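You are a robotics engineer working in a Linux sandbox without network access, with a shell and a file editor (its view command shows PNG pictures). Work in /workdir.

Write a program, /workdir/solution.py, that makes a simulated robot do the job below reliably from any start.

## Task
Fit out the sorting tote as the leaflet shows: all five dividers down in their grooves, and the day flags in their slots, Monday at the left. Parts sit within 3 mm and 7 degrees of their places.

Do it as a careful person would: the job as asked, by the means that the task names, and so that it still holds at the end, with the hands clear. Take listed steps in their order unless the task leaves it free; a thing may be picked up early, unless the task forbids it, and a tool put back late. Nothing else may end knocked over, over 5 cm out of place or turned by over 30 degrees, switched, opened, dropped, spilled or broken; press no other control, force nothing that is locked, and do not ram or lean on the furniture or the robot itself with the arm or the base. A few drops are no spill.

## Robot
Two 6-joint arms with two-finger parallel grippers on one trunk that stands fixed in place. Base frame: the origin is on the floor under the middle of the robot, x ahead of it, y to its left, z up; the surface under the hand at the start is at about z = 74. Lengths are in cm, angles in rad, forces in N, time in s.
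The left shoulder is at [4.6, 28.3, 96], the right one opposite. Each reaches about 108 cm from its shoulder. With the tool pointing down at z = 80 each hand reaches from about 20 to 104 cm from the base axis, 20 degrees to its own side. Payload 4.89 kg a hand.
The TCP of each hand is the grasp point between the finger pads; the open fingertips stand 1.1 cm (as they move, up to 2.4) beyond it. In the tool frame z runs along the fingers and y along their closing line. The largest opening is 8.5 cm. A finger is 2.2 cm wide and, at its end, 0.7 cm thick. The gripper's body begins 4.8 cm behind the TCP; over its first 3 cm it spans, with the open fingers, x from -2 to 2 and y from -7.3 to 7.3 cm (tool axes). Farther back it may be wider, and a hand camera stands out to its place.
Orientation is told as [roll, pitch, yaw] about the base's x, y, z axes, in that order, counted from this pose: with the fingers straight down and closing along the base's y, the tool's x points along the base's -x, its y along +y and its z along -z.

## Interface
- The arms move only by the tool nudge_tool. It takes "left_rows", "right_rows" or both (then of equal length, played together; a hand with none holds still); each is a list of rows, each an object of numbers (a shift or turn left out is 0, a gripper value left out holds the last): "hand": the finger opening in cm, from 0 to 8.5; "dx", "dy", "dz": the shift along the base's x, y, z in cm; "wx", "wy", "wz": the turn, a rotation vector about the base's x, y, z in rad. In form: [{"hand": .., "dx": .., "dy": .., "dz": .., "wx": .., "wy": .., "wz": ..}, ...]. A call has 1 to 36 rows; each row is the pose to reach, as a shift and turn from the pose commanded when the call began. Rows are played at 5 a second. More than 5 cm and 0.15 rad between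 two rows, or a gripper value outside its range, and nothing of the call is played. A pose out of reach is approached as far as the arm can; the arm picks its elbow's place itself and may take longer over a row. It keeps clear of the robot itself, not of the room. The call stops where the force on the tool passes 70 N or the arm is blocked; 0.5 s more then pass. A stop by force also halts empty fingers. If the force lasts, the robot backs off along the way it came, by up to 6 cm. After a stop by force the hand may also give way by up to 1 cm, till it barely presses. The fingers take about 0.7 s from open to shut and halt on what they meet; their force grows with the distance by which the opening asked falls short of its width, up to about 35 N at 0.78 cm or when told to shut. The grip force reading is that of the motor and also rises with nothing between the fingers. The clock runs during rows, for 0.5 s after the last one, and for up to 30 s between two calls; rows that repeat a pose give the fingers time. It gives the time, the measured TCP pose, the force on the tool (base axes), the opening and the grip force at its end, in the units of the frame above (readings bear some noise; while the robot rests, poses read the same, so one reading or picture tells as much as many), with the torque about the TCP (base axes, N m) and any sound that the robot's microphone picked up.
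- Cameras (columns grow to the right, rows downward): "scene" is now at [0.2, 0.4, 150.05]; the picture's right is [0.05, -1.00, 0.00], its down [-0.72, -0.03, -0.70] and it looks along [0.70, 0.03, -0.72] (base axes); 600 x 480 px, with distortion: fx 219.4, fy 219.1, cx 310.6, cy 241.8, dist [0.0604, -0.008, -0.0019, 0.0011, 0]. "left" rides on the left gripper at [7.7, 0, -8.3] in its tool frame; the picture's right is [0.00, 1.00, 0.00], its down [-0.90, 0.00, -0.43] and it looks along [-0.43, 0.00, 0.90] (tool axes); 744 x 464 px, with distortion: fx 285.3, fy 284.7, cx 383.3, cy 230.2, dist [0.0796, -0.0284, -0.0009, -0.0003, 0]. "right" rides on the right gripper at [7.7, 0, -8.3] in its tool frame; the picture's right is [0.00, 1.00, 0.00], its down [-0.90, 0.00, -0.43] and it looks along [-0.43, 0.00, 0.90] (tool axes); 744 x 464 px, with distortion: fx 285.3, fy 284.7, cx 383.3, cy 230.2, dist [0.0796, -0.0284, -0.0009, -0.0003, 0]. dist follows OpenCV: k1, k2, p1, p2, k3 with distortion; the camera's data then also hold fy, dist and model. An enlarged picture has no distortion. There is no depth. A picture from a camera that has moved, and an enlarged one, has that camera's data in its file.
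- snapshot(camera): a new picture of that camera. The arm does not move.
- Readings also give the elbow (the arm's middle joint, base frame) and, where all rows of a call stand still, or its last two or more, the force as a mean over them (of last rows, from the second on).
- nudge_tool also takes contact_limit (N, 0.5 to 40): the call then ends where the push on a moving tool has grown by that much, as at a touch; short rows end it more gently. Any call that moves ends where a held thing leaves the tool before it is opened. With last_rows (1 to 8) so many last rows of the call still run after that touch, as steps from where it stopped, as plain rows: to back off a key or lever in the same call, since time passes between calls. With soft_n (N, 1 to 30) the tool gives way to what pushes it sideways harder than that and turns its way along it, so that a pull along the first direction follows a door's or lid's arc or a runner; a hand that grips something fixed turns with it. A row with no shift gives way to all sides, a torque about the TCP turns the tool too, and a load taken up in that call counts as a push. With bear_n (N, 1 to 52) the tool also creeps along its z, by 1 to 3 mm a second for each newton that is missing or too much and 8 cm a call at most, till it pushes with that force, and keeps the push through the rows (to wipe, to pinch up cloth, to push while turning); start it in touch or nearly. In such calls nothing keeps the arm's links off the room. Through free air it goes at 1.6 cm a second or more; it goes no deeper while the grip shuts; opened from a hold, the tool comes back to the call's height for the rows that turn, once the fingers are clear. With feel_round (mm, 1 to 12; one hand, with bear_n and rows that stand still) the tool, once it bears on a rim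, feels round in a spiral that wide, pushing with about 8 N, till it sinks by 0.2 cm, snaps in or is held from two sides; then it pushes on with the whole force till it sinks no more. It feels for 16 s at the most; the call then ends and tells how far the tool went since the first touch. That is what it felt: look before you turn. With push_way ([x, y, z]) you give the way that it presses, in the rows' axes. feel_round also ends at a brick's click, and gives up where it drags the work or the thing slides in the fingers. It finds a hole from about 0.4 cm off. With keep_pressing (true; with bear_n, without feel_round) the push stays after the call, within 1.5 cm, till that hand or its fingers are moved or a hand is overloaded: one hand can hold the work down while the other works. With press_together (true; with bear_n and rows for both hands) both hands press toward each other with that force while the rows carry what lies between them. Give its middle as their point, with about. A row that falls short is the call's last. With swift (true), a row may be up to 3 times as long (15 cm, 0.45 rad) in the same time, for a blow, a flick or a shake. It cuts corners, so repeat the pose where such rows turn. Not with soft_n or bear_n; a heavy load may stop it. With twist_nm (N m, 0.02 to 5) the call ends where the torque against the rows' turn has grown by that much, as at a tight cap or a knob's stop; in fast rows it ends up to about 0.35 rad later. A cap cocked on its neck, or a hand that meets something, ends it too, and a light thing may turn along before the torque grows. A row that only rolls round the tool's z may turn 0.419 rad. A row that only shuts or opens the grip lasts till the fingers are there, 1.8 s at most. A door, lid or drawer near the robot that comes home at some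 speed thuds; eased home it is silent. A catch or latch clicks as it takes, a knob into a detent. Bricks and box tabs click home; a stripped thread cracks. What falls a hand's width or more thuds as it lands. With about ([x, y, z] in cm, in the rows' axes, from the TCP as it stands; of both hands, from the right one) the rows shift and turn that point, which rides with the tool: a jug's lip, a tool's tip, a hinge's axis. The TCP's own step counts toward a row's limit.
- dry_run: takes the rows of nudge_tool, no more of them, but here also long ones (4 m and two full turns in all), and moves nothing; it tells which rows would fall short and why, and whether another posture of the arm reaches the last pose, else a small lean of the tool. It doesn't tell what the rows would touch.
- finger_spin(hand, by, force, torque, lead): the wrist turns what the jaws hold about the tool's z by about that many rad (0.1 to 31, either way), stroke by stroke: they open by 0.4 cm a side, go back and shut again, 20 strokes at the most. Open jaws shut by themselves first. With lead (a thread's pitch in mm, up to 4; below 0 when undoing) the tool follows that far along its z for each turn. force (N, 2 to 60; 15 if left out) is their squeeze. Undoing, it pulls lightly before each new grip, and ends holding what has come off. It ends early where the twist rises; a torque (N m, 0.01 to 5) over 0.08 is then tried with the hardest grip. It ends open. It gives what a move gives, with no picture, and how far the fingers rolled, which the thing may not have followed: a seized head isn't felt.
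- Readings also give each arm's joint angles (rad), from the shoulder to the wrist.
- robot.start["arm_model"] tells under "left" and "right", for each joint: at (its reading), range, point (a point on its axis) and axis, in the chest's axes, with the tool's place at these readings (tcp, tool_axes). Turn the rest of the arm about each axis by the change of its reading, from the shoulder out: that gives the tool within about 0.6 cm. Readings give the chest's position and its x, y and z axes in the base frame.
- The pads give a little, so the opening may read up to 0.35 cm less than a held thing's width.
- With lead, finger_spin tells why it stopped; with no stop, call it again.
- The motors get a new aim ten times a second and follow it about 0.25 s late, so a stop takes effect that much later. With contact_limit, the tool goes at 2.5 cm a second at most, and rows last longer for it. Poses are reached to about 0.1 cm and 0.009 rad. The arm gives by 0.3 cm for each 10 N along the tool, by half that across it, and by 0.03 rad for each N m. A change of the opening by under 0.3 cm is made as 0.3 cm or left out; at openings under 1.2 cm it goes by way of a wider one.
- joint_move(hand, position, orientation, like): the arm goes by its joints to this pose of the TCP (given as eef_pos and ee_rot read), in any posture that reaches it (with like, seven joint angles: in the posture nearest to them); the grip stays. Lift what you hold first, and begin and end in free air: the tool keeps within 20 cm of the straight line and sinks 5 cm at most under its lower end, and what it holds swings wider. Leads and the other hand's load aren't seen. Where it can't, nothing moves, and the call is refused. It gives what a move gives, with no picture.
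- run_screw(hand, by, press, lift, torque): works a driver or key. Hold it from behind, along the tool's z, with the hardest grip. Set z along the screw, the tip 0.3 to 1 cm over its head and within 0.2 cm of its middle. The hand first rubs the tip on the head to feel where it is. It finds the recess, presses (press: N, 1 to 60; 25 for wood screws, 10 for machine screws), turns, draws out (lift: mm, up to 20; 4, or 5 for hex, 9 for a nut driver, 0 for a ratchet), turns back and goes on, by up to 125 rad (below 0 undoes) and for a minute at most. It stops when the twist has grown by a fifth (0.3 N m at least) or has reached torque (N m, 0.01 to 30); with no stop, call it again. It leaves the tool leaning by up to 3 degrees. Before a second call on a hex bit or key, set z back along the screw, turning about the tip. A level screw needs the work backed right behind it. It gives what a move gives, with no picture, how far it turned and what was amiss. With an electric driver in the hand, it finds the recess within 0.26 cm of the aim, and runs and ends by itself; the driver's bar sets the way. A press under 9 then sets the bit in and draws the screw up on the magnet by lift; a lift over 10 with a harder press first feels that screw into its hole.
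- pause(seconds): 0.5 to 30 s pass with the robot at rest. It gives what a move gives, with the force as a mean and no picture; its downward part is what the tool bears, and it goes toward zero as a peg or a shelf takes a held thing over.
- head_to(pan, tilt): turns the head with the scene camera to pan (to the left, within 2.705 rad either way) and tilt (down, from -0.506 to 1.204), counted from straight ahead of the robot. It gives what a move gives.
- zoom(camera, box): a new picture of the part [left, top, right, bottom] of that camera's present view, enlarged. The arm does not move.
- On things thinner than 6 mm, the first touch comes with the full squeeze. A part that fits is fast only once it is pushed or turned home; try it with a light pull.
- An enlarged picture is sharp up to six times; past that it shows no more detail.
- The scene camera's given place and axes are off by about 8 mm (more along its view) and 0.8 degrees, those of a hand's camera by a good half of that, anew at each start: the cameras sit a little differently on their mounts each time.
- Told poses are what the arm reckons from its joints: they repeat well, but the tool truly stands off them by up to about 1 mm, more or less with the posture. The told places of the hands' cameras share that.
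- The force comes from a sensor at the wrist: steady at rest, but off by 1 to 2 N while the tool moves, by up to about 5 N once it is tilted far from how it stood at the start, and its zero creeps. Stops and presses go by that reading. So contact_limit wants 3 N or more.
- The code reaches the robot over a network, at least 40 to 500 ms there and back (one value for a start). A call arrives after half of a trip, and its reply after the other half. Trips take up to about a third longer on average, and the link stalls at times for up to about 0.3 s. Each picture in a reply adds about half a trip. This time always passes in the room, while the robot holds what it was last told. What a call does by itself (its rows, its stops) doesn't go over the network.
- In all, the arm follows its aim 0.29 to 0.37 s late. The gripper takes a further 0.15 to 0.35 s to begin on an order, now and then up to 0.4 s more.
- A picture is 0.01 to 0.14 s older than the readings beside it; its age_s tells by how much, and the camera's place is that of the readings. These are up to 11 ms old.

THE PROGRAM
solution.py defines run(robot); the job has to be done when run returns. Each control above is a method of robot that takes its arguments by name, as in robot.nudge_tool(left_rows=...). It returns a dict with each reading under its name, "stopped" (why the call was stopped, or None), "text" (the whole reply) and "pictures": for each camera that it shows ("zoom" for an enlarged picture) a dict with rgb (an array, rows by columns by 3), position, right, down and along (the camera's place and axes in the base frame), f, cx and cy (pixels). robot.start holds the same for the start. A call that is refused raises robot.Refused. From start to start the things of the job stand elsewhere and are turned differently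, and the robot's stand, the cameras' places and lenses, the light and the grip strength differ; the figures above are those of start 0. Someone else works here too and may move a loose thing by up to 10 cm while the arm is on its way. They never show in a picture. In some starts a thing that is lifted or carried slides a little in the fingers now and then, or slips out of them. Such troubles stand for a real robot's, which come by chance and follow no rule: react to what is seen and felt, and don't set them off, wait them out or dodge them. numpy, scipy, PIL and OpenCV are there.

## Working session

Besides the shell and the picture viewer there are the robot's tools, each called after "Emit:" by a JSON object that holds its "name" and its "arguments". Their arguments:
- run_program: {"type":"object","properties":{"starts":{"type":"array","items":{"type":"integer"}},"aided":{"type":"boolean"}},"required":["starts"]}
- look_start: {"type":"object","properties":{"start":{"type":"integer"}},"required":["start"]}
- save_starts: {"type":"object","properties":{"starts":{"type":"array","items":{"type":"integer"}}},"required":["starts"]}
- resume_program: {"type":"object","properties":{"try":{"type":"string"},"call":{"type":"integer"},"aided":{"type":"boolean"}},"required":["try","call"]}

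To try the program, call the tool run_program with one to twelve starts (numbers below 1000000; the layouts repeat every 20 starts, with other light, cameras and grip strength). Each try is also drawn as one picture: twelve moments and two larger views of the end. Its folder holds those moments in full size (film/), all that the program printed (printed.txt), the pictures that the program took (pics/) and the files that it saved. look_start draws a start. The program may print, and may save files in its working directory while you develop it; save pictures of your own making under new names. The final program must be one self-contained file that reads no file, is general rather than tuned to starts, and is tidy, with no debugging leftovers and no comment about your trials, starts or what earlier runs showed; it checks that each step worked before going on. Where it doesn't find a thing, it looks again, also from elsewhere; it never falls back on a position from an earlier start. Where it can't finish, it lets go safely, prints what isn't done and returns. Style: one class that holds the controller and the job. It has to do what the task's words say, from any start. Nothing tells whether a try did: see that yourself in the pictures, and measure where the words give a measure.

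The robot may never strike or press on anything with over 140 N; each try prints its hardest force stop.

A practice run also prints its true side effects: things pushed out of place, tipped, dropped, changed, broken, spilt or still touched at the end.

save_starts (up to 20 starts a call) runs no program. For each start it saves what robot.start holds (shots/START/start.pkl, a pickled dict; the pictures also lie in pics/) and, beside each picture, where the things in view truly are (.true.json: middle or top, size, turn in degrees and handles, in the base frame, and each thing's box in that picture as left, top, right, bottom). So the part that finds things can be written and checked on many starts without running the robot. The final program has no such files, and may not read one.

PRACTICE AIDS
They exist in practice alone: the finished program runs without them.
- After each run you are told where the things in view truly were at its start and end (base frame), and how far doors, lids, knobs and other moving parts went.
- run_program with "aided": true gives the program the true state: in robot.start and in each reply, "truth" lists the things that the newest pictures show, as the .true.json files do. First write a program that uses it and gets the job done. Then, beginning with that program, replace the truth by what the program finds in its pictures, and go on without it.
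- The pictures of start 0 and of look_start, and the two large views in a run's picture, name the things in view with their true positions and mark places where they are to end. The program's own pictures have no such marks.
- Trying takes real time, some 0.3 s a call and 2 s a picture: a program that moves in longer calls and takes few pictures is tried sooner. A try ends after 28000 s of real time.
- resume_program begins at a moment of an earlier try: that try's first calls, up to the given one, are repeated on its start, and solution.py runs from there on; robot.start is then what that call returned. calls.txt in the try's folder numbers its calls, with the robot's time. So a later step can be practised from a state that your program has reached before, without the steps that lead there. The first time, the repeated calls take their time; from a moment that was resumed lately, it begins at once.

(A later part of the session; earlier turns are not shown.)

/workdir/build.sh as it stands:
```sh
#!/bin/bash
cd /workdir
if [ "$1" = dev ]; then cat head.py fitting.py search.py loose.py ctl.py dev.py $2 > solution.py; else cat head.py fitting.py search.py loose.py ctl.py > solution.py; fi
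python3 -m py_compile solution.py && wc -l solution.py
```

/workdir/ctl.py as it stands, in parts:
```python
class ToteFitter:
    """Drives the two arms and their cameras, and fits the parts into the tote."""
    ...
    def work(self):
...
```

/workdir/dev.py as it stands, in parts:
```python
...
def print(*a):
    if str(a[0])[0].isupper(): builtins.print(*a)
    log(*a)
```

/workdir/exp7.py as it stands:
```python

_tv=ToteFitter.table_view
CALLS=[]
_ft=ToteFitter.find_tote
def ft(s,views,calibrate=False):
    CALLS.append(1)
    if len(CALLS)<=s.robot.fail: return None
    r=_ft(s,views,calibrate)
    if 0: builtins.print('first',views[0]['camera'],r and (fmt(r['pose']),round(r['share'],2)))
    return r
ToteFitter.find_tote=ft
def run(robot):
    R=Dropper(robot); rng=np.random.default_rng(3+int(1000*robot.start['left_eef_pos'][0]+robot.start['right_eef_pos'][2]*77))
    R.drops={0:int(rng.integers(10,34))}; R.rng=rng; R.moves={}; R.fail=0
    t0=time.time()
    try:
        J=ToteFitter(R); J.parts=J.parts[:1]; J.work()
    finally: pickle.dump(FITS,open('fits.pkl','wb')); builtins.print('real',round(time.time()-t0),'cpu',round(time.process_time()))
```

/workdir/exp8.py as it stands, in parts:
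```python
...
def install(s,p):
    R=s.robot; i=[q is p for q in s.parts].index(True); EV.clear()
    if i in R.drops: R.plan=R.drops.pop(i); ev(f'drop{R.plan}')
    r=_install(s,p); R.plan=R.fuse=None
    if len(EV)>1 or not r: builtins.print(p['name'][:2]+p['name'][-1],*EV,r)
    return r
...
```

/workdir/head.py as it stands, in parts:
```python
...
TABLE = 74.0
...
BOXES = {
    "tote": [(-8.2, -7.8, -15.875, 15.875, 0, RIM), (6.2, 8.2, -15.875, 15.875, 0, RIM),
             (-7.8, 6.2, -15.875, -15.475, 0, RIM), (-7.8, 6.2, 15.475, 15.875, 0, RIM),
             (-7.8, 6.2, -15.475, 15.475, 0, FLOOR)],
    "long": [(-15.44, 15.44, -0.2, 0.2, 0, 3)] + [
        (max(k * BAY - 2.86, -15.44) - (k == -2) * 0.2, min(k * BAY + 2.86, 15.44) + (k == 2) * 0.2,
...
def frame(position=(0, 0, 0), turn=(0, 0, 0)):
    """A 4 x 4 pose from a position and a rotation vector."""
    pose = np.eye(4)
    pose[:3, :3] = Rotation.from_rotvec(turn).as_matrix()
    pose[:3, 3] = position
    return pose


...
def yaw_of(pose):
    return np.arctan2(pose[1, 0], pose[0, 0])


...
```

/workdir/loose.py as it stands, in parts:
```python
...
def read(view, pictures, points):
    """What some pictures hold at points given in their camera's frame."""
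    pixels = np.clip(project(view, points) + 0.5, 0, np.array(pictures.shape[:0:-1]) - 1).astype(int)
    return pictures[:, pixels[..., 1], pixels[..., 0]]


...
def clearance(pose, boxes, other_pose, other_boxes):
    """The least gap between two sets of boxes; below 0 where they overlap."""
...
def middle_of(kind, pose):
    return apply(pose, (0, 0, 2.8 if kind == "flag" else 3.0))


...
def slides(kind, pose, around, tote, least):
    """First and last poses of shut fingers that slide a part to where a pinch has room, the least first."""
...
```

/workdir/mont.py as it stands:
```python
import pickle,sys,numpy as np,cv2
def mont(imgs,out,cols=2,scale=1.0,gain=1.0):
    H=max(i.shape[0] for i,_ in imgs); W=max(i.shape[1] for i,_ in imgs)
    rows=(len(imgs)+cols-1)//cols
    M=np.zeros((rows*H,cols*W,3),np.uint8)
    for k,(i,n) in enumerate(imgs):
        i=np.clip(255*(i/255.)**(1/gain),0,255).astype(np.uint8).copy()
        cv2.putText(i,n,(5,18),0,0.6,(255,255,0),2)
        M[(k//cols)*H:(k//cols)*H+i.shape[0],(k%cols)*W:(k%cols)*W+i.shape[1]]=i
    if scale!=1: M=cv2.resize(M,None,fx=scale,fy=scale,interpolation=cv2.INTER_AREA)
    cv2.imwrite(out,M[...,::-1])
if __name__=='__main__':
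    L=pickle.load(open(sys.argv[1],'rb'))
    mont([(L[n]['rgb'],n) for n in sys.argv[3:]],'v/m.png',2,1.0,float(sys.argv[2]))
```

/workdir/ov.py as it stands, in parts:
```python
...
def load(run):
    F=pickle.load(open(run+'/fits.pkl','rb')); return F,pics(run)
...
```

Emit:
{"name": "run_program", "arguments": {"starts": [4,7,9,2,5,8,11,16], "aided": true}}

```text
start 4: the program ran to its end; ended at 549 s after 266 calls; force stops 0; side effects: none; picture: runs/022_start4/film.png
truly, at the start (base frame, cm): sorting tote middle [58.7, 3.0, 76.5], turned -84.0 degrees; long divider middle [64.3, 43.0, 77.8], turned -8.0 degrees; short divider middle [63.8, 39.0, 77.8], turned -8.0 degrees; short divider middle [63.2, 35.1, 77.8], turned -8.0 degrees; short divider middle [62.7, 31.1, 77.8], turned -8.0 degrees; short divider middle [62.2, 27.1, 77.8], turned -8.0 degrees; red day flag middle [67.8, -24.4, 77.0], turned -88.0 degrees; orange day flag middle [59.9, -27.8, 77.0], turned -88.0 degrees; yellow day flag middle [68.0, -30.6, 77.0], turned -88.0 degrees; green day flag middle [60.2, -34.0, 77.0], turned -88.0 degrees; purple day flag middle [59.7, -21.6, 77.0], turned -88.0 degrees; flag stand middle [63.9, -27.6, 75.1], turned -88.0 degrees; divider stand middle [63.2, 35.1, 75.2], turned -98.0 degrees; leaflet middle [79.0, 0.6, 88.2], turned -91.0 degrees; return label middle [50.9, -49.5, 81.5], turned -90.0 degrees; label feeder middle [54.9, -49.5, 77.7], turned -90.0 degrees
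truly, at the end (base frame, cm): sorting tote middle [58.7, 3.0, 76.5], turned -84.0 degrees; long divider middle [65.7, 48.7, 74.2], turned -8.0 degrees; short divider middle [63.7, 38.8, 77.8], turned -8.0 degrees; short divider middle [63.2, 35.1, 77.8], turned -8.0 degrees; short divider middle [62.7, 31.1, 77.8], turned -8.0 degrees; short divider middle [62.2, 27.1, 77.8], turned -8.0 degrees; red day flag middle [67.8, -24.4, 77.0], turned -88.0 degrees; orange day flag middle [59.9, -27.8, 77.0], turned -88.0 degrees; yellow day flag middle [68.0, -30.6, 77.0], turned -88.0 degrees; green day flag middle [60.2, -34.0, 77.0], turned -88.0 degrees; purple day flag middle [59.7, -21.6, 77.0], turned -88.0 degrees; return label middle [50.9, -49.5, 81.5], turned -90.0 degrees; label feeder middle [54.9, -49.5, 77.7], turned -90.0 degrees; charger box middle [38.3, -49.5, 75.0], turned -94.0 degrees; folded orange t-shirt middle [38.4, 62.7, 77.0], turned -89.0 degrees; divider stand middle [63.2, 35.1, 75.2], turned -98.0 degrees
lor drop13 takel stray(e0.0,t90/90,z74.2) drag stray(e0.4,t90/90,z74.2) drag stray(e0.0,t90/90,z74.2) drag nostray stray(e0.1,t90/90,z74.2) drag stray(e0.1,t90/90,z74.2) drag stray(e0.1,t90/90,z74.2) drag stray(e0.1,t90/90,z74.2) drag stray(e0.1,t90/90,z74.2) drag stray(e0.1,t90/90,z74.2) drag False
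Not done: long divider
real 719 cpu 140

start 7: the program ran to its end; ended at 265 s after 119 calls; force stops 0; side effects: none; picture: runs/022_start7/film.png
truly, at the start (base frame, cm): sorting tote middle [68.9, -4.6, 76.5], turned -104.0 degrees; long divider middle [75.2, 35.0, 77.8], turned 0.0 degrees; short divider middle [75.2, 31.0, 77.8], turned 0.0 degrees; short divider middle [75.2, 27.0, 77.8], turned 0.0 degrees; short divider middle [75.1, 23.0, 77.8], turned 0.0 degrees; short divider middle [75.1, 19.0, 77.8], turned 0.0 degrees; red day flag middle [79.5, -31.1, 77.0], turned -94.0 degrees; orange day flag middle [71.3, -33.6, 77.0], turned -94.0 degrees; yellow day flag middle [79.1, -37.3, 77.0], turned -94.0 degrees; green day flag middle [70.9, -39.8, 77.0], turned -94.0 degrees; purple day flag middle [71.7, -27.4, 77.0], turned -94.0 degrees; divider stand middle [75.2, 27.0, 75.2], turned -90.0 degrees; flag stand middle [75.3, -33.9, 75.1], turned -94.0 degrees; return label middle [60.9, -59.5, 81.5], turned -90.0 degrees; leaflet middle [90.7, -5.6, 88.2], turned -90.0 degrees; label feeder middle [64.9, -59.5, 77.7], turned -90.0 degrees
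truly, at the end (base frame, cm): sorting tote middle [69.0, -4.4, 76.5], turned -104.0 degrees; long divider middle [68.2, -4.2, 77.4], turned 76.0 degrees; short divider middle [74.9, 30.7, 77.8], turned 0.0 degrees; short divider middle [75.2, 27.0, 77.8], turned 0.0 degrees; short divider middle [75.2, 23.0, 77.8], turned 0.0 degrees; short divider middle [75.1, 19.0, 77.8], turned 0.0 degrees; red day flag middle [79.5, -31.1, 77.0], turned -94.0 degrees; orange day flag middle [71.3, -33.6, 77.0], turned -94.0 degrees; yellow day flag middle [79.1, -37.3, 77.0], turned -94.0 degrees; green day flag middle [70.9, -39.8, 77.0], turned -94.0 degrees; purple day flag middle [71.7, -27.4, 77.0], turned -94.0 degrees; folded orange t-shirt middle [48.4, 52.7, 77.0], turned -89.0 degrees; folded orange t-shirt middle [48.9, 53.2, 75.0], turned -91.0 degrees; return label middle [60.9, -59.5, 81.5], turned -90.0 degrees; charger box middle [48.3, -59.5, 75.0], turned -94.0 degrees; earphone box middle [38.3, -59.5, 74.9], turned -87.0 degrees
truly, parts that move: brown mailer left inner wall turns from 90 (shut) to 0 (open) degrees: 0 at the start, 0 to 0 on the way, 0 at the end
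lor drop24 takel stray(e0.0,t92/91,z79.3) takel6.0 taker over True
The tote is fitted out.
real 348 cpu 21

start 9: the program ran to its end; ended at 192 s after 89 calls; force stops 0; side effects: none; picture: runs/022_start9/film.png
truly, at the start (base frame, cm): sorting tote middle [59.5, 5.1, 76.5], turned -81.0 degrees; long divider middle [67.8, 44.6, 77.8], turned -4.0 degrees; short divider middle [67.6, 40.6, 77.8], turned -4.0 degrees; short divider middle [67.3, 36.6, 77.8], turned -4.0 degrees; short divider middle [67.0, 32.6, 77.8], turned -4.0 degrees; short divider middle [66.8, 28.6, 77.8], turned -4.0 degrees; red day flag middle [61.2, -23.1, 77.0], turned -110.0 degrees; orange day flag middle [52.6, -23.3, 77.0], turned -110.0 degrees; yellow day flag middle [59.1, -29.0, 77.0], turned -110.0 degrees; green day flag middle [50.5, -29.2, 77.0], turned -110.0 degrees; purple day flag middle [54.7, -17.5, 77.0], turned -110.0 degrees; flag stand middle [56.3, -24.7, 75.1], turned -110.0 degrees; divider stand middle [67.3, 36.6, 75.2], turned -94.0 degrees; return label middle [50.9, -49.5, 81.5], turned -90.0 degrees; leaflet middle [81.7, 3.0, 88.2], turned -90.0 degrees; label feeder middle [54.9, -49.5, 77.7], turned -90.0 degrees
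truly, at the end (base frame, cm): sorting tote middle [59.5, 5.3, 76.5], turned -81.0 degrees; long divider middle [58.7, 5.2, 77.4], turned -81.0 degrees; short divider middle [67.6, 40.6, 77.8], turned -4.0 degrees; short divider middle [67.3, 36.6, 77.8], turned -4.0 degrees; short divider middle [67.0, 32.6, 77.8], turned -4.0 degrees; short divider middle [66.8, 28.6, 77.8], turned -4.0 degrees; red day flag middle [61.2, -23.1, 77.0], turned -110.0 degrees; orange day flag middle [52.6, -23.3, 77.0], turned -110.0 degrees; yellow day flag middle [59.1, -29.0, 77.0], turned -110.0 degrees; green day flag middle [50.5, -29.2, 77.0], turned -110.0 degrees; purple day flag middle [54.7, -17.5, 77.0], turned -110.0 degrees; return label middle [50.9, -49.5, 81.5], turned -90.0 degrees; label feeder middle [54.9, -49.5, 77.7], turned -90.0 degrees; charger box middle [38.3, -49.5, 75.0], turned -94.0 degrees; folded orange t-shirt middle [38.4, 62.7, 77.0], turned -89.0 degrees; folded orange t-shirt middle [38.9, 63.2, 75.0], turned -91.0 degrees
lor drop15 takel nostray takel True
The tote is fitted out.
real 250 cpu 20

start 2: the program ran to its end; ended at 477 s after 232 calls; force stops 0; side effects: none; picture: runs/022_start2/film.png
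truly, at the start (base frame, cm): sorting tote middle [62.2, 9.1, 76.5], turned -97.0 degrees; long divider middle [68.9, 49.2, 77.8], turned 1.0 degrees; short divider middle [68.9, 45.2, 77.8], turned 1.0 degrees; short divider middle [69.0, 41.2, 77.8], turned 1.0 degrees; short divider middle [69.1, 37.2, 77.8], turned 1.0 degrees; short divider middle [69.2, 33.2, 77.8], turned 1.0 degrees; red day flag middle [69.7, -19.3, 77.0], turned -94.0 degrees; orange day flag middle [61.5, -21.8, 77.0], turned -94.0 degrees; yellow day flag middle [69.3, -25.5, 77.0], turned -94.0 degrees; green day flag middle [61.1, -28.0, 77.0], turned -94.0 degrees; purple day flag middle [62.0, -15.7, 77.0], turned -94.0 degrees; flag stand middle [65.5, -22.1, 75.1], turned -94.0 degrees; return label middle [50.9, -44.5, 81.5], turned -90.0 degrees; label feeder middle [54.9, -44.5, 77.7], turned -90.0 degrees; divider stand middle [69.0, 41.2, 75.2], turned -89.0 degrees; leaflet middle [81.7, 8.0, 88.2], turned -90.0 degrees
truly, at the end (base frame, cm): sorting tote middle [62.2, 9.1, 76.5], turned -97.0 degrees; long divider middle [69.8, 54.6, 74.2], turned -5.0 degrees; short divider middle [69.1, 45.2, 77.8], turned 1.0 degrees; short divider middle [69.0, 41.2, 77.8], turned 1.0 degrees; short divider middle [69.1, 37.2, 77.8], turned 1.0 degrees; short divider middle [69.2, 33.2, 77.8], turned 1.0 degrees; red day flag middle [69.7, -19.3, 77.0], turned -94.0 degrees; orange day flag middle [61.5, -21.8, 77.0], turned -94.0 degrees; yellow day flag middle [69.3, -25.5, 77.0], turned -94.0 degrees; green day flag middle [61.1, -28.0, 77.0], turned -94.0 degrees; purple day flag middle [62.0, -15.7, 77.0], turned -94.0 degrees; return label middle [50.9, -44.5, 81.5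], turned -90.0 degrees; label feeder middle [54.9, -44.5, 77.7], turned -90.0 degrees; charger box middle [38.3, -44.5, 75.0], turned -94.0 degrees; brown mailer left inner wall middle [37.3, -57.5, 74.1], turned to 0.0 degrees (shut 90.0, open 0.0); brown mailer left wall top middle [37.3, -61.1, 74.1], turned to 0.0 degrees (shut 90.0, open 0.0)
truly, parts that move: brown mailer left inner wall turns from 90 (shut) to 0 (open) degrees: 0 at the start, 0 to 0 on the way, 0 at the end; brown mailer left wall top turns from 90 (shut) to 0 (open) degrees: 0 at the start, 0 to 0 on the way, 0 at the end
lor drop15 takel stray(e0.1,t90/91,z74.3) drag stray(e0.1,t90/91,z74.3) drag stray(e0.1,t90/91,z74.3) drag stray(e0.1,t90/91,z74.3) drag stray(e0.1,t90/91,z74.3) drag stray(e0.1,t90/91,z74.3) drag stray(e0.1,t90/91,z74.3) drag stray(e0.1,t90/91,z74.3) drag stray(e0.1,t90/91,z74.3) drag False
Not done: long divider
real 627 cpu 119

start 5: the program ran to its end; ended at 287 s after 119 calls; force stops 0; side effects: none; picture: runs/022_start5/film.png
truly, at the start (base frame, cm): sorting tote middle [56.3, 5.7, 76.5], turned -87.0 degrees; long divider middle [66.1, 44.6, 77.8], turned -5.0 degrees; short divider middle [65.7, 40.6, 77.8], turned -5.0 degrees; short divider middle [65.4, 36.6, 77.8], turned -5.0 degrees; short divider middle [65.0, 32.7, 77.8], turned -5.0 degrees; short divider middle [64.6, 28.7, 77.8], turned -5.0 degrees; red day flag middle [61.3, -21.0, 77.0], turned -59.0 degrees; orange day flag middle [56.0, -27.8, 77.0], turned -59.0 degrees; yellow day flag middle [64.5, -26.4, 77.0], turned -59.0 degrees; green day flag middle [59.2, -33.1, 77.0], turned -59.0 degrees; purple day flag middle [52.8, -22.5, 77.0], turned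 -59.0 degrees; divider stand middle [65.4, 36.6, 75.2], turned -95.0 degrees; flag stand middle [59.4, -25.8, 75.1], turned -59.0 degrees; leaflet middle [79.9, -4.2, 88.2], turned -85.0 degrees; label feeder middle [54.9, -49.5, 77.7], turned -90.0 degrees; return label middle [50.9, -49.5, 81.5], turned -90.0 degrees
truly, at the end (base frame, cm): sorting tote middle [56.3, 6.0, 76.5], turned -88.0 degrees; long divider middle [55.5, 6.0, 77.4], turned 92.0 degrees; short divider middle [65.6, 40.4, 77.8], turned -5.0 degrees; short divider middle [65.4, 36.6, 77.8], turned -5.0 degrees; short divider middle [65.0, 32.7, 77.8], turned -5.0 degrees; short divider middle [64.6, 28.7, 77.8], turned -5.0 degrees; red day flag middle [61.3, -21.0, 77.0], turned -59.0 degrees; orange day flag middle [56.0, -27.8, 77.0], turned -59.0 degrees; yellow day flag middle [64.5, -26.4, 77.0], turned -59.0 degrees; green day flag middle [59.2, -33.1, 77.0], turned -59.0 degrees; purple day flag middle [52.8, -22.5, 77.0], turned -59.0 degrees; return label middle [50.9, -49.5, 81.5], turned -90.0 degrees; label feeder middle [54.9, -49.5, 77.7], turned -90.0 degrees; charger box middle [38.3, -49.5, 75.0], turned -94.0 degrees; folded orange t-shirt middle [38.3, 62.7, 77.0], turned -89.0 degrees; folded orange t-shirt middle [38.9, 63.3, 75.0], turned -91.0 degrees
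lor drop29 takel stray(e0.0,t93/93,z79.1) takel6.0 taker over True
The tote is fitted out.
real 387 cpu 20

start 8: the program ran to its end; ended at 276 s after 120 calls; force stops 0; side effects: none; picture: runs/022_start8/film.png
truly, at the start (base frame, cm): sorting tote middle [64.9, -6.6, 76.5], turned -92.0 degrees; long divider middle [68.3, 29.2, 77.8], turned -1.0 degrees; short divider middle [68.2, 25.2, 77.8], turned -1.0 degrees; short divider middle [68.1, 21.2, 77.8], turned -1.0 degrees; short divider middle [68.0, 17.2, 77.8], turned -1.0 degrees; short divider middle [67.9, 13.2, 77.8], turned -1.0 degrees; red day flag middle [64.7, -34.3, 77.0], turned -95.0 degrees; orange day flag middle [56.5, -36.8, 77.0], turned -95.0 degrees; yellow day flag middle [64.2, -40.5, 77.0], turned -95.0 degrees; green day flag middle [56.0, -42.9, 77.0], turned -95.0 degrees; purple day flag middle [57.0, -30.6, 77.0], turned -95.0 degrees; return label middle [55.9, -59.5, 81.5], turned -90.0 degrees; label feeder middle [59.9, -59.5, 77.7], turned -90.0 degrees; flag stand middle [60.5, -37.1, 75.1], turned -95.0 degrees; divider stand middle [68.1, 21.2, 75.2], turned -91.0 degrees; charger box middle [43.3, -59.5, 75.0], turned -94.0 degrees
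truly, at the end (base frame, cm): sorting tote middle [64.9, -6.3, 76.5], turned -92.0 degrees; long divider middle [64.1, -6.3, 77.4], turned 88.0 degrees; short divider middle [67.7, 25.1, 77.8], turned -1.0 degrees; short divider middle [68.1, 21.2, 77.8], turned -1.0 degrees; short divider middle [68.0, 17.2, 77.8], turned -1.0 degrees; short divider middle [67.9, 13.2, 77.8], turned -1.0 degrees; red day flag middle [64.7, -34.3, 77.0], turned -95.0 degrees; orange day flag middle [56.5, -36.8, 77.0], turned -95.0 degrees; yellow day flag middle [64.2, -40.5, 77.0], turned -95.0 degrees; green day flag middle [56.0, -42.9, 77.0], turned -95.0 degrees; purple day flag middle [57.0, -30.6, 77.0], turned -95.0 degrees; return label middle [55.9, -59.5, 81.5], turned -90.0 degrees; folded orange t-shirt middle [43.4, 52.7, 77.0], turned -89.0 degrees; folded orange t-shirt middle [43.9, 53.2, 75.0], turned -91.0 degrees; label feeder middle [59.9, -59.5, 77.7], turned -90.0 degrees; charger box middle [43.3, -59.5, 75.0], turned -94.0 degrees
lor drop29 takel stray(e0.1,t85/85,z78.9) takel6.0 taker over True
The tote is fitted out.
real 371 cpu 21

start 11: the program ran to its end; ended at 272 s after 122 calls; force stops 0; side effects: none; picture: runs/022_start11/film.png
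truly, at the start (base frame, cm): sorting tote middle [70.5, 4.0, 76.5], turned -81.0 degrees; long divider middle [75.8, 43.0, 77.8], turned -8.0 degrees; short divider middle [75.2, 39.0, 77.8], turned -8.0 degrees; short divider middle [74.7, 35.0, 77.8], turned -8.0 degrees; short divider middle [74.2, 31.1, 77.8], turned -8.0 degrees; short divider middle [73.6, 27.1, 77.8], turned -8.0 degrees; red day flag middle [72.4, -21.5, 77.0], turned -97.0 degrees; orange day flag middle [64.1, -23.5, 77.0], turned -97.0 degrees; yellow day flag middle [71.6, -27.7, 77.0], turned -97.0 degrees; green day flag middle [63.3, -29.7, 77.0], turned -97.0 degrees; purple day flag middle [64.9, -17.4, 77.0], turned -97.0 degrees; divider stand middle [74.7, 35.0, 75.2], turned -98.0 degrees; leaflet middle [91.7, 3.0, 88.2], turned -90.0 degrees; flag stand middle [68.0, -24.1, 75.1], turned -97.0 degrees; return label middle [60.9, -49.5, 81.5], turned -90.0 degrees
truly, at the end (base frame, cm): sorting tote middle [70.5, 4.3, 76.5], turned -81.0 degrees; long divider middle [69.7, 4.2, 77.4], turned -81.0 degrees; short divider middle [75.2, 38.8, 77.8], turned -8.0 degrees; short divider middle [74.7, 35.0, 77.8], turned -8.0 degrees; short divider middle [74.2, 31.1, 77.8], turned -8.0 degrees; short divider middle [73.6, 27.1, 77.8], turned -8.0 degrees; red day flag middle [72.4, -21.5, 77.0], turned -97.0 degrees; orange day flag middle [64.1, -23.5, 77.0], turned -97.0 degrees; yellow day flag middle [71.6, -27.7, 77.0], turned -97.0 degrees; green day flag middle [63.3, -29.7, 77.0], turned -97.0 degrees; purple day flag middle [64.9, -17.4, 77.0], turned -97.0 degrees; return label middle [60.9, -49.5, 81.5], turned -90.0 degrees; charger box middle [48.3, -49.5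, 75.0], turned -94.0 degrees; earphone box middle [38.3, -49.5, 74.9], turned -87.0 degrees; folded orange t-shirt middle [48.4, 62.7, 77.0], turned -89.0 degrees; label feeder middle [64.9, -49.5, 77.7], turned -90.0 degrees
truly, parts that move: brown mailer left inner wall turns from 90 (shut) to 0 (open) degrees: 0 at the start, 0 to 0 on the way, 0 at the end
lor drop29 takel stray(e0.1,t80/81,z78.6) takel6.0 taker over True
The tote is fitted out.
real 355 cpu 24

start 16: the program ran to its end; ended at 457 s after 191 calls; force stops 0; side effects: none; picture: runs/022_start16/film.png
truly, at the start (base frame, cm): sorting tote middle [63.7, 1.7, 76.5], turned -100.0 degrees; long divider middle [72.2, 38.8, 77.8], turned 9.0 degrees; short divider middle [72.9, 34.9, 77.8], turned 9.0 degrees; short divider middle [73.5, 30.9, 77.8], turned 9.0 degrees; short divider middle [74.1, 27.0, 77.8], turned 9.0 degrees; short divider middle [74.7, 23.0, 77.8], turned 9.0 degrees; red day flag middle [71.5, -24.0, 77.0], turned -70.0 degrees; orange day flag middle [65.0, -29.6, 77.0], turned -70.0 degrees; yellow day flag middle [73.6, -29.8, 77.0], turned -70.0 degrees; green day flag middle [67.1, -35.4, 77.0], turned -70.0 degrees; purple day flag middle [62.9, -23.7, 77.0], turned -70.0 degrees; flag stand middle [68.8, -28.2, 75.1], turned -70.0 degrees; divider stand middle [73.5, 30.9, 75.2], turned -81.0 degrees; return label middle [55.9, -54.5, 81.5], turned -90.0 degrees; label feeder middle [59.9, -54.5, 77.7], turned -90.0 degrees; leaflet middle [86.1, -5.2, 88.2], turned -90.0 degrees
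truly, at the end (base frame, cm): sorting tote middle [63.8, 1.9, 76.5], turned -100.0 degrees; long divider middle [63.0, 2.1, 77.4], turned -100.0 degrees; short divider middle [73.1, 34.9, 77.8], turned 9.0 degrees; short divider middle [73.5, 30.9, 77.8], turned 9.0 degrees; short divider middle [74.1, 27.0, 77.8], turned 9.0 degrees; short divider middle [74.7, 23.0, 77.8], turned 9.0 degrees; red day flag middle [71.5, -24.0, 77.0], turned -70.0 degrees; orange day flag middle [65.0, -29.6, 77.0], turned -70.0 degrees; yellow day flag middle [73.6, -29.8, 77.0], turned -70.0 degrees; green day flag middle [67.1, -35.4, 77.0], turned -70.0 degrees; purple day flag middle [62.9, -23.7, 77.0], turned -70.0 degrees; return label middle [55.9, -54.5, 81.5], turned -90.0 degrees; folded orange t-shirt middle [43.4, 57.7, 77.0], turned -89.0 degrees; label feeder middle [59.9, -54.5, 77.7], turned -90.0 degrees; charger box middle [43.3, -54.5, 75.0], turned -94.0 degrees; folded orange t-shirt middle [43.9, 58.2, 75.0], turned -91.0 degrees
truly, parts that move: brown mailer left inner wall turns from 90 (shut) to 0 (open) degrees: 0 at the start, 0 to 0 on the way, 0 at the end
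lor drop32 takel stray(e0.1,t90/90,z74.2) takel6.0-FAIL stray(e0.1,t90/90,z74.2) takel6.0-FAIL stray(e0.1,t90/90,z74.2) takel6.0 taker over True
The tote is fitted out.
real 575 cpu 51
```

```bash
cd /workdir && cat > t_s5.py <<'E'
from ov import *
import ov,time
exec(open('loose.py').read(),ov.__dict__); exec(open('loose.py').read())
for a in sys.argv[1:]:
    r,k=a.split(':'); S=pickle.load(open(f'runs/{r}/strays.pkl','rb'))[int(k)]
    kind=S['part']['kind']; around=[*S['around'],S['leaflet'],(frame(),[(0,200,-200,200,0,TABLE-.3)])]; pose=S['pose']
    print(a,'mid',middle_of(kind,pose).round(1),'tote',S['tote'][:2,3].round(1))
    print([(np.round(p[:2,3],1).tolist(),round(clearance(pose,BOXES[kind],p,b),2)) for p,b in around])
    t0=time.time(); g=slides(kind,pose,around,S['tote'][:2,3],0)
    for _,(t,e) in zip(range(2),g): print(t[:3,3].round(1),(e-t)[:3,3].round(1),round(yaw_of(t),2))
    print(time.time()-t0)
E
python3 t_s5.py 022_start4:0 022_start2:0; grep -n "takel6.0-FAIL" -B6 runs/022_start16/log.txt | grep -v "^.*reach" | cut -c1-210; grep -n "^> drag" -B5 runs/022_start2/log.txt | head -6 | cut -c1-200
```

```text
022_start4:0 mid [65.7 48.7 74.2] tote [58.6  3. ]
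[([58.6, 3.0], np.float64(25.82)), ([64.3, 43.0], np.float64(-0.4)), ([71.5, 0.9], np.float64(21.63)), ([0.0, 0.0], np.float64(0.3))]
0.1035616397857666
022_start2:0 mid [69.8 54.5 74.2] tote [62.2  9.1]
[([62.2, 9.1], np.float64(26.8)), ([68.9, 49.2], np.float64(-0.4)), ([74.0, 8.2], np.float64(21.04)), ([0.0, 0.0], np.float64(0.3))]
0.10598969459533691
163-  #73 t179.7 l n14 d(-0.00,0.00,-9.93)  cl10 -> [60.9, 33.66, 84.02] [0.002, -0.001, 1.412] F[-0.2, 0.3, 0.6] T[-0.04, 0.0, 0.0] gap8.51  
164-> travel  = True 
165-  #74 t182.7 l n7 d(0.00,0.00,-4.50) 7.4 cl10 -> [60.91, 33.64, 79.6] [0.002, -0.001, 1.412] F[0.5, 0.2, 0.6] T[-0.03, 0.07, 0.01] gap7.44  
166-  #75 t184.8 l n10 d(0.00,0.00,-4.30)  cl6 -> [60.97, 33.65, 77.76] [-0.002, -0.003, 1.412] F[0.2, 0.1, 1.0] T[0.01, -0.03, 0.03] gap7.44 STOP  the force on the tool changed by as muc 
167-  #76 t186.4 l n3 d(-0.01,-0.01,4.00)  cl -> [60.82, 33.65, 81.74] [0.001, -0.001, 1.412] F[0.4, 0.2, -0.3] T[-0.02, 0.06, -0.04] gap7.44  
168-> take long divider = False held [-0.03 0.00 -5.80 | 0.000 0.002 0.000]
169:EV takel6.0-FAIL
--
235-  #108 t257.4 l n14 d(0.01,-0.00,-9.93)  cl10 -> [60.88, 33.71, 84.07] [0.002, 0.001, -1.733] F[0.2, 0.2, 0.1] T[-0.02, 0.05, 0.03] gap8.51  
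236-> travel  = True 
237-  #109 t260.4 l n7 d(0.00,0.00,-4.50) 7.4 cl10 -> [60.93, 33.71, 79.57] [0.002, 0.001, -1.733] F[0.1, 0.0, 1.0] T[0.0, 0.04, 0.01] gap7.44  
238-  #110 t262.5 l n10 d(0.00,0.00,-4.30)  cl6 -> [60.91, 33.68, 77.73] [0.007, 0.002, -1.733] F[-0.4, -0.3, 2.3] T[0.03, -0.06, 0.01] gap7.44 STOP  the force on the tool changed by as muc 
239-  #111 t264.1 l n3 d(-0.03,-0.00,4.00)  cl -> [60.8, 33.68, 81.7] [0.002, 0.002, -1.733] F[0.3, -0.3, 0.6] T[0.06, 0.05, 0.01] gap7.44  
240-> take long divider = False held [-0.03 0.00 -5.80 | 0.000 0.002 0.000]
241:EV takel6.0-FAIL
146- fit81 [22, 23, 24, 25, 26] long grey [71.93 57.22 74.11 | 1.735 0.101 -0.097] d[-0.25 -0.87 0.06 | -0.085 0.016 0.058] seen 722 share 0.40 span 0.9 sp [0.033 0.053 0.025 0.007 0.001 0.002]
147- fit82 [22, 23, 24, 25, 26] long grey [71.27 51.34 73.15 | 1.396 -0.101 3.045] d[0.18 -0.33 -0.02 | 0.075 0.016 -0.058] seen 731 share 0.40 span 0.9 sp [0.032 0.041 0.025 0.006 0.001 0.002]
148-> find_stray long divider = [69.51 51.56 74.20 | -1.571 0.000 -0.088] held [-0.02 0.00 -5.86 | 0.000 -0.001 0.000]
149-EV stray(e0.1,t90/91,z74.3)
150-> choices long divider = list0 held [-0.02 0.00 -5.86 | 0.000 -0.001 0.000]
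151:> drag long divider = None held [-0.02 0.00 -5.86 | 0.000 -0.001 0.000]
```

```bash
cd /workdir && python3 - <<'E'
s=open('exp7.py').read()
s=s.replace("J=ToteFitter(R); J.parts=J.parts[:1]; J.work()","J=ToteFitter(R); J.fit_out=lambda: J.install(J.parts[0]); J.work()")
open('exp7.py','w').write(s)
E
cat exp6.py exp7.py > exp8.py; ./build.sh dev exp8.py
```

```text
1334 solution.py
```

Emit:
{"name": "run_program", "arguments": {"starts": [4,2,16,15], "aided": true}}

```text
start 4: the program ran to its end; ended at 443 s after 186 calls; force stops 0; side effects: none; picture: runs/023_start4/film.png
truly, at the start (base frame, cm): sorting tote middle [58.7, 3.0, 76.5], turned -84.0 degrees; long divider middle [64.3, 43.0, 77.8], turned -8.0 degrees; short divider middle [63.8, 39.0, 77.8], turned -8.0 degrees; short divider middle [63.2, 35.1, 77.8], turned -8.0 degrees; short divider middle [62.7, 31.1, 77.8], turned -8.0 degrees; short divider middle [62.2, 27.1, 77.8], turned -8.0 degrees; red day flag middle [67.8, -24.4, 77.0], turned -88.0 degrees; orange day flag middle [59.9, -27.8, 77.0], turned -88.0 degrees; yellow day flag middle [68.0, -30.6, 77.0], turned -88.0 degrees; green day flag middle [60.2, -34.0, 77.0], turned -88.0 degrees; purple day flag middle [59.7, -21.6, 77.0], turned -88.0 degrees; flag stand middle [63.9, -27.6, 75.1], turned -88.0 degrees; divider stand middle [63.2, 35.1, 75.2], turned -98.0 degrees; leaflet middle [79.0, 0.6, 88.2], turned -91.0 degrees; return label middle [50.9, -49.5, 81.5], turned -90.0 degrees; label feeder middle [54.9, -49.5, 77.7], turned -90.0 degrees
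truly, at the end (base frame, cm): sorting tote middle [58.7, 3.2, 76.5], turned -85.0 degrees; long divider middle [57.9, 3.2, 77.4], turned 95.0 degrees; short divider middle [63.7, 38.8, 77.8], turned -8.0 degrees; short divider middle [63.2, 35.1, 77.8], turned -8.0 degrees; short divider middle [62.7, 31.1, 77.8], turned -8.0 degrees; short divider middle [62.2, 27.1, 77.8], turned -8.0 degrees; red day flag middle [67.8, -24.4, 77.0], turned -88.0 degrees; orange day flag middle [59.9, -27.8, 77.0], turned -88.0 degrees; yellow day flag middle [68.0, -30.6, 77.0], turned -88.0 degrees; green day flag middle [60.2, -34.0, 77.0], turned -88.0 degrees; purple day flag middle [59.7, -21.6, 77.0], turned -88.0 degrees; return label middle [50.9, -49.5, 81.5], turned -90.0 degrees; label feeder middle [54.9, -49.5, 77.7], turned -90.0 degrees; charger box middle [38.3, -49.5, 75.0], turned -94.0 degrees; folded orange t-shirt middle [38.4, 62.7, 77.0], turned -89.0 degrees; divider stand middle [63.2, 35.1, 75.2], turned -98.0 degrees
truly, parts that move: brown mailer left inner wall turns from 90 (shut) to 0 (open) degrees: 0 at the start, 0 to 0 on the way, 0 at the end
lor drop13 takel stray(e0.1,t90/89,z74.3) drag nostray stray(e0.0,t90/90,z74.2) takel6.0 taker over True
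Not done: long divider, short divider 1, short divider 2, short divider 3, short divider 4, red flag, orange flag, yellow flag, green flag, purple flag
real 580 cpu 66

start 2: the program ran to its end; ended at 354 s after 151 calls; force stops 0; side effects: none; picture: runs/023_start2/film.png
truly, at the start (base frame, cm): sorting tote middle [62.2, 9.1, 76.5], turned -97.0 degrees; long divider middle [68.9, 49.2, 77.8], turned 1.0 degrees; short divider middle [68.9, 45.2, 77.8], turned 1.0 degrees; short divider middle [69.0, 41.2, 77.8], turned 1.0 degrees; short divider middle [69.1, 37.2, 77.8], turned 1.0 degrees; short divider middle [69.2, 33.2, 77.8], turned 1.0 degrees; red day flag middle [69.7, -19.3, 77.0], turned -94.0 degrees; orange day flag middle [61.5, -21.8, 77.0], turned -94.0 degrees; yellow day flag middle [69.3, -25.5, 77.0], turned -94.0 degrees; green day flag middle [61.1, -28.0, 77.0], turned -94.0 degrees; purple day flag middle [62.0, -15.7, 77.0], turned -94.0 degrees; flag stand middle [65.5, -22.1, 75.1], turned -94.0 degrees; return label middle [50.9, -44.5, 81.5], turned -90.0 degrees; label feeder middle [54.9, -44.5, 77.7], turned -90.0 degrees; divider stand middle [69.0, 41.2, 75.2], turned -89.0 degrees; leaflet middle [81.7, 8.0, 88.2], turned -90.0 degrees
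truly, at the end (base frame, cm): sorting tote middle [62.3, 9.4, 76.5], turned -97.0 degrees; long divider middle [61.5, 9.4, 77.4], turned -97.0 degrees; short divider middle [68.8, 45.0, 77.8], turned 2.0 degrees; short divider middle [68.8, 41.2, 77.8], turned 2.0 degrees; short divider middle [69.0, 37.2, 77.8], turned 2.0 degrees; short divider middle [69.1, 33.2, 77.8], turned 2.0 degrees; red day flag middle [69.7, -19.3, 77.0], turned -94.0 degrees; orange day flag middle [61.5, -21.8, 77.0], turned -94.0 degrees; yellow day flag middle [69.3, -25.5, 77.0], turned -94.0 degrees; green day flag middle [61.1, -28.0, 77.0], turned -94.0 degrees; purple day flag middle [62.0, -15.7, 77.0], turned -94.0 degrees; return label middle [50.9, -44.5, 81.5], turned -90.0 degrees; label feeder middle [54.9, -44.5, 77.7], turned -90.0 degrees; charger box middle [38.3, -44.5, 75.0], turned -94.0 degrees; brown mailer left inner wall middle [37.3, -57.5, 74.1], turned to 0.0 degrees (shut 90.0, open 0.0); brown mailer left wall top middle [37.3, -61.1, 74.1], turned to 0.0 degrees (shut 90.0, open 0.0)
truly, parts that move: brown mailer left inner wall turns from 90 (shut) to 0 (open) degrees: 0 at the start, 0 to 0 on the way, 0 at the end; brown mailer left wall top turns from 90 (shut) to 0 (open) degrees: 0 at the start, 0 to 0 on the way, 0 at the end
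lor drop15 takel stray(e0.1,t90/90,z76.6) drag stray(e0.1,t90/90,z76.6) takel6.0 taker over True
Not done: long divider, short divider 1, short divider 2, short divider 3, short divider 4, red flag, orange flag, yellow flag, green flag, purple flag
real 427 cpu 40

start 16: the program ran to its end; ended at 299 s after 118 calls; force stops 0; side effects: none; picture: runs/023_start16/film.png
truly, at the start (base frame, cm): sorting tote middle [63.7, 1.7, 76.5], turned -100.0 degrees; long divider middle [72.2, 38.8, 77.8], turned 9.0 degrees; short divider middle [72.9, 34.9, 77.8], turned 9.0 degrees; short divider middle [73.5, 30.9, 77.8], turned 9.0 degrees; short divider middle [74.1, 27.0, 77.8], turned 9.0 degrees; short divider middle [74.7, 23.0, 77.8], turned 9.0 degrees; red day flag middle [71.5, -24.0, 77.0], turned -70.0 degrees; orange day flag middle [65.0, -29.6, 77.0], turned -70.0 degrees; yellow day flag middle [73.6, -29.8, 77.0], turned -70.0 degrees; green day flag middle [67.1, -35.4, 77.0], turned -70.0 degrees; purple day flag middle [62.9, -23.7, 77.0], turned -70.0 degrees; flag stand middle [68.8, -28.2, 75.1], turned -70.0 degrees; divider stand middle [73.5, 30.9, 75.2], turned -81.0 degrees; return label middle [55.9, -54.5, 81.5], turned -90.0 degrees; label feeder middle [59.9, -54.5, 77.7], turned -90.0 degrees; leaflet middle [86.1, -5.2, 88.2], turned -90.0 degrees
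truly, at the end (base frame, cm): sorting tote middle [63.8, 1.9, 76.5], turned -100.0 degrees; long divider middle [63.0, 2.1, 77.4], turned -100.0 degrees; short divider middle [72.8, 34.9, 77.8], turned 9.0 degrees; short divider middle [73.5, 30.9, 77.8], turned 9.0 degrees; short divider middle [74.1, 27.0, 77.8], turned 9.0 degrees; short divider middle [74.7, 23.0, 77.8], turned 9.0 degrees; red day flag middle [71.5, -24.0, 77.0], turned -70.0 degrees; orange day flag middle [65.0, -29.6, 77.0], turned -70.0 degrees; yellow day flag middle [73.6, -29.8, 77.0], turned -70.0 degrees; green day flag middle [67.1, -35.4, 77.0], turned -70.0 degrees; purple day flag middle [62.9, -23.7, 77.0], turned -70.0 degrees; return label middle [55.9, -54.5, 81.5], turned -90.0 degrees; folded orange t-shirt middle [43.4, 57.7, 77.0], turned -89.0 degrees; label feeder middle [59.9, -54.5, 77.7], turned -90.0 degrees; charger box middle [43.3, -54.5, 75.0], turned -94.0 degrees; folded orange t-shirt middle [43.9, 58.2, 75.0], turned -91.0 degrees
truly, parts that move: brown mailer left inner wall turns from 90 (shut) to 0 (open) degrees: 0 at the start, 0 to 0 on the way, 0 at the end
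lor drop32 takel stray(e0.1,t90/90,z74.2) takel6.0 taker over True
Not done: long divider, short divider 1, short divider 2, short divider 3, short divider 4, red flag, orange flag, yellow flag, green flag, purple flag
real 365 cpu 27

start 15: the program ran to its end; ended at 201 s after 81 calls; force stops 0; side effects: none; picture: runs/023_start15/film.png
truly, at the start (base frame, cm): sorting tote middle [66.7, -12.3, 76.5], turned -92.0 degrees; long divider middle [68.9, 27.5, 77.8], turned 5.0 degrees; short divider middle [69.2, 23.5, 77.8], turned 5.0 degrees; short divider middle [69.6, 19.5, 77.8], turned 5.0 degrees; short divider middle [70.0, 15.5, 77.8], turned 5.0 degrees; short divider middle [70.3, 11.6, 77.8], turned 5.0 degrees; red day flag middle [63.1, -37.5, 77.0], turned -80.0 degrees; orange day flag middle [55.7, -41.9, 77.0], turned -80.0 degrees; yellow day flag middle [64.1, -43.6, 77.0], turned -80.0 degrees; green day flag middle [56.7, -48.0, 77.0], turned -80.0 degrees; purple day flag middle [54.7, -35.8, 77.0], turned -80.0 degrees; flag stand middle [59.7, -41.2, 75.1], turned -80.0 degrees; divider stand middle [69.6, 19.5, 75.2], turned -85.0 degrees; return label middle [55.9, -64.5, 81.5], turned -90.0 degrees; label feeder middle [59.9, -64.5, 77.7], turned -90.0 degrees; leaflet middle [86.7, -12.0, 88.2], turned -90.0 degrees
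truly, at the end (base frame, cm): sorting tote middle [66.7, -12.0, 76.5], turned -92.0 degrees; long divider middle [65.9, -12.0, 77.4], turned -92.0 degrees; short divider middle [69.2, 23.5, 77.8], turned 5.0 degrees; short divider middle [69.6, 19.6, 77.8], turned 5.0 degrees; short divider middle [70.0, 15.6, 77.8], turned 5.0 degrees; short divider middle [70.3, 11.6, 77.8], turned 5.0 degrees; red day flag middle [63.1, -37.5, 77.0], turned -80.0 degrees; orange day flag middle [55.7, -41.9, 77.0], turned -80.0 degrees; yellow day flag middle [64.1, -43.6, 77.0], turned -80.0 degrees; green day flag middle [56.7, -48.0, 77.0], turned -80.0 degrees; purple day flag middle [54.7, -35.8, 77.0], turned -80.0 degrees; folded orange t-shirt middle [43.3, 47.7, 77.0], turned -89.0 degrees; folded orange t-shirt middle [43.9, 48.3, 75.0], turned -91.0 degrees; return label middle [55.9, -64.5, 81.5], turned -90.0 degrees; flag stand middle [59.7, -41.2, 75.1], turned -80.0 degrees; label feeder middle [59.9, -64.5, 77.7], turned -90.0 degrees
lor drop20 takel nostray takel True
Not done: long divider, short divider 1, short divider 2, short divider 3, short divider 4, red flag, orange flag, yellow flag, green flag, purple flag
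real 225 cpu 16
```

```bash
cd /workdir && ./build.sh && awk 'length>120' solution.py; python3 - <<'E'
import ast,re
s=open('solution.py').read(); t=ast.parse(s)
names=[n.name for n in ast.walk(t) if isinstance(n,ast.FunctionDef)]+[x.id for n in t.body if isinstance(n,ast.Assign) for tg in n.targets for x in ast.walk(tg) if isinstance(x,ast.Name)]
print('unused',[n for n in names if len(re.findall(r'\b'+n+r'\b',s))<2])
top={n.name for n in t.body if isinstance(n,ast.FunctionDef)}
for f in ast.walk(t):
    if isinstance(f,ast.FunctionDef):
        st={x.id for x in ast.walk(f) if isinstance(x,ast.Name) and isinstance(x.ctx,ast.Store)}|{a.arg for a in f.args.args}
        ld={x.id for x in ast.walk(f) if isinstance(x,ast.Name) and isinstance(x.ctx,ast.Load)}
        if st-ld-{'_','self'}: print('unused local',f.name,st-ld-{'_','self'})
        if st&top: print('shadow',f.name,st&top)
print([m.start() for m in re.finditer(r'\n\n\n\n',s)])
E
grep -n "print(\|open(\|truth\|pickle" solution.py
```

```text
1186 solution.py
unused ['run', '__init__']
[15860]
1175:                print("The tote was not found.")
1177:            print("The robot refused a call:", refusal)
1182:        print("Not done: " + ", ".join(missing) if missing else "The tote is fitted out.")
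```

```bash
cd /workdir && python3 - <<'E'
s=open('fitting.py').read().rstrip('\n')+'\n'; open('fitting.py','w').write(s)
E
./build.sh && python3 -c "
import re;s=open('solution.py').read();print([m.start() for m in re.finditer(r'\n\n\n\n',s)], len(re.findall(r'[^\n]\n\n?(def|class) ',s)))"; cp solution.py clean_024.py
```

```text
1185 solution.py
[] 0
```

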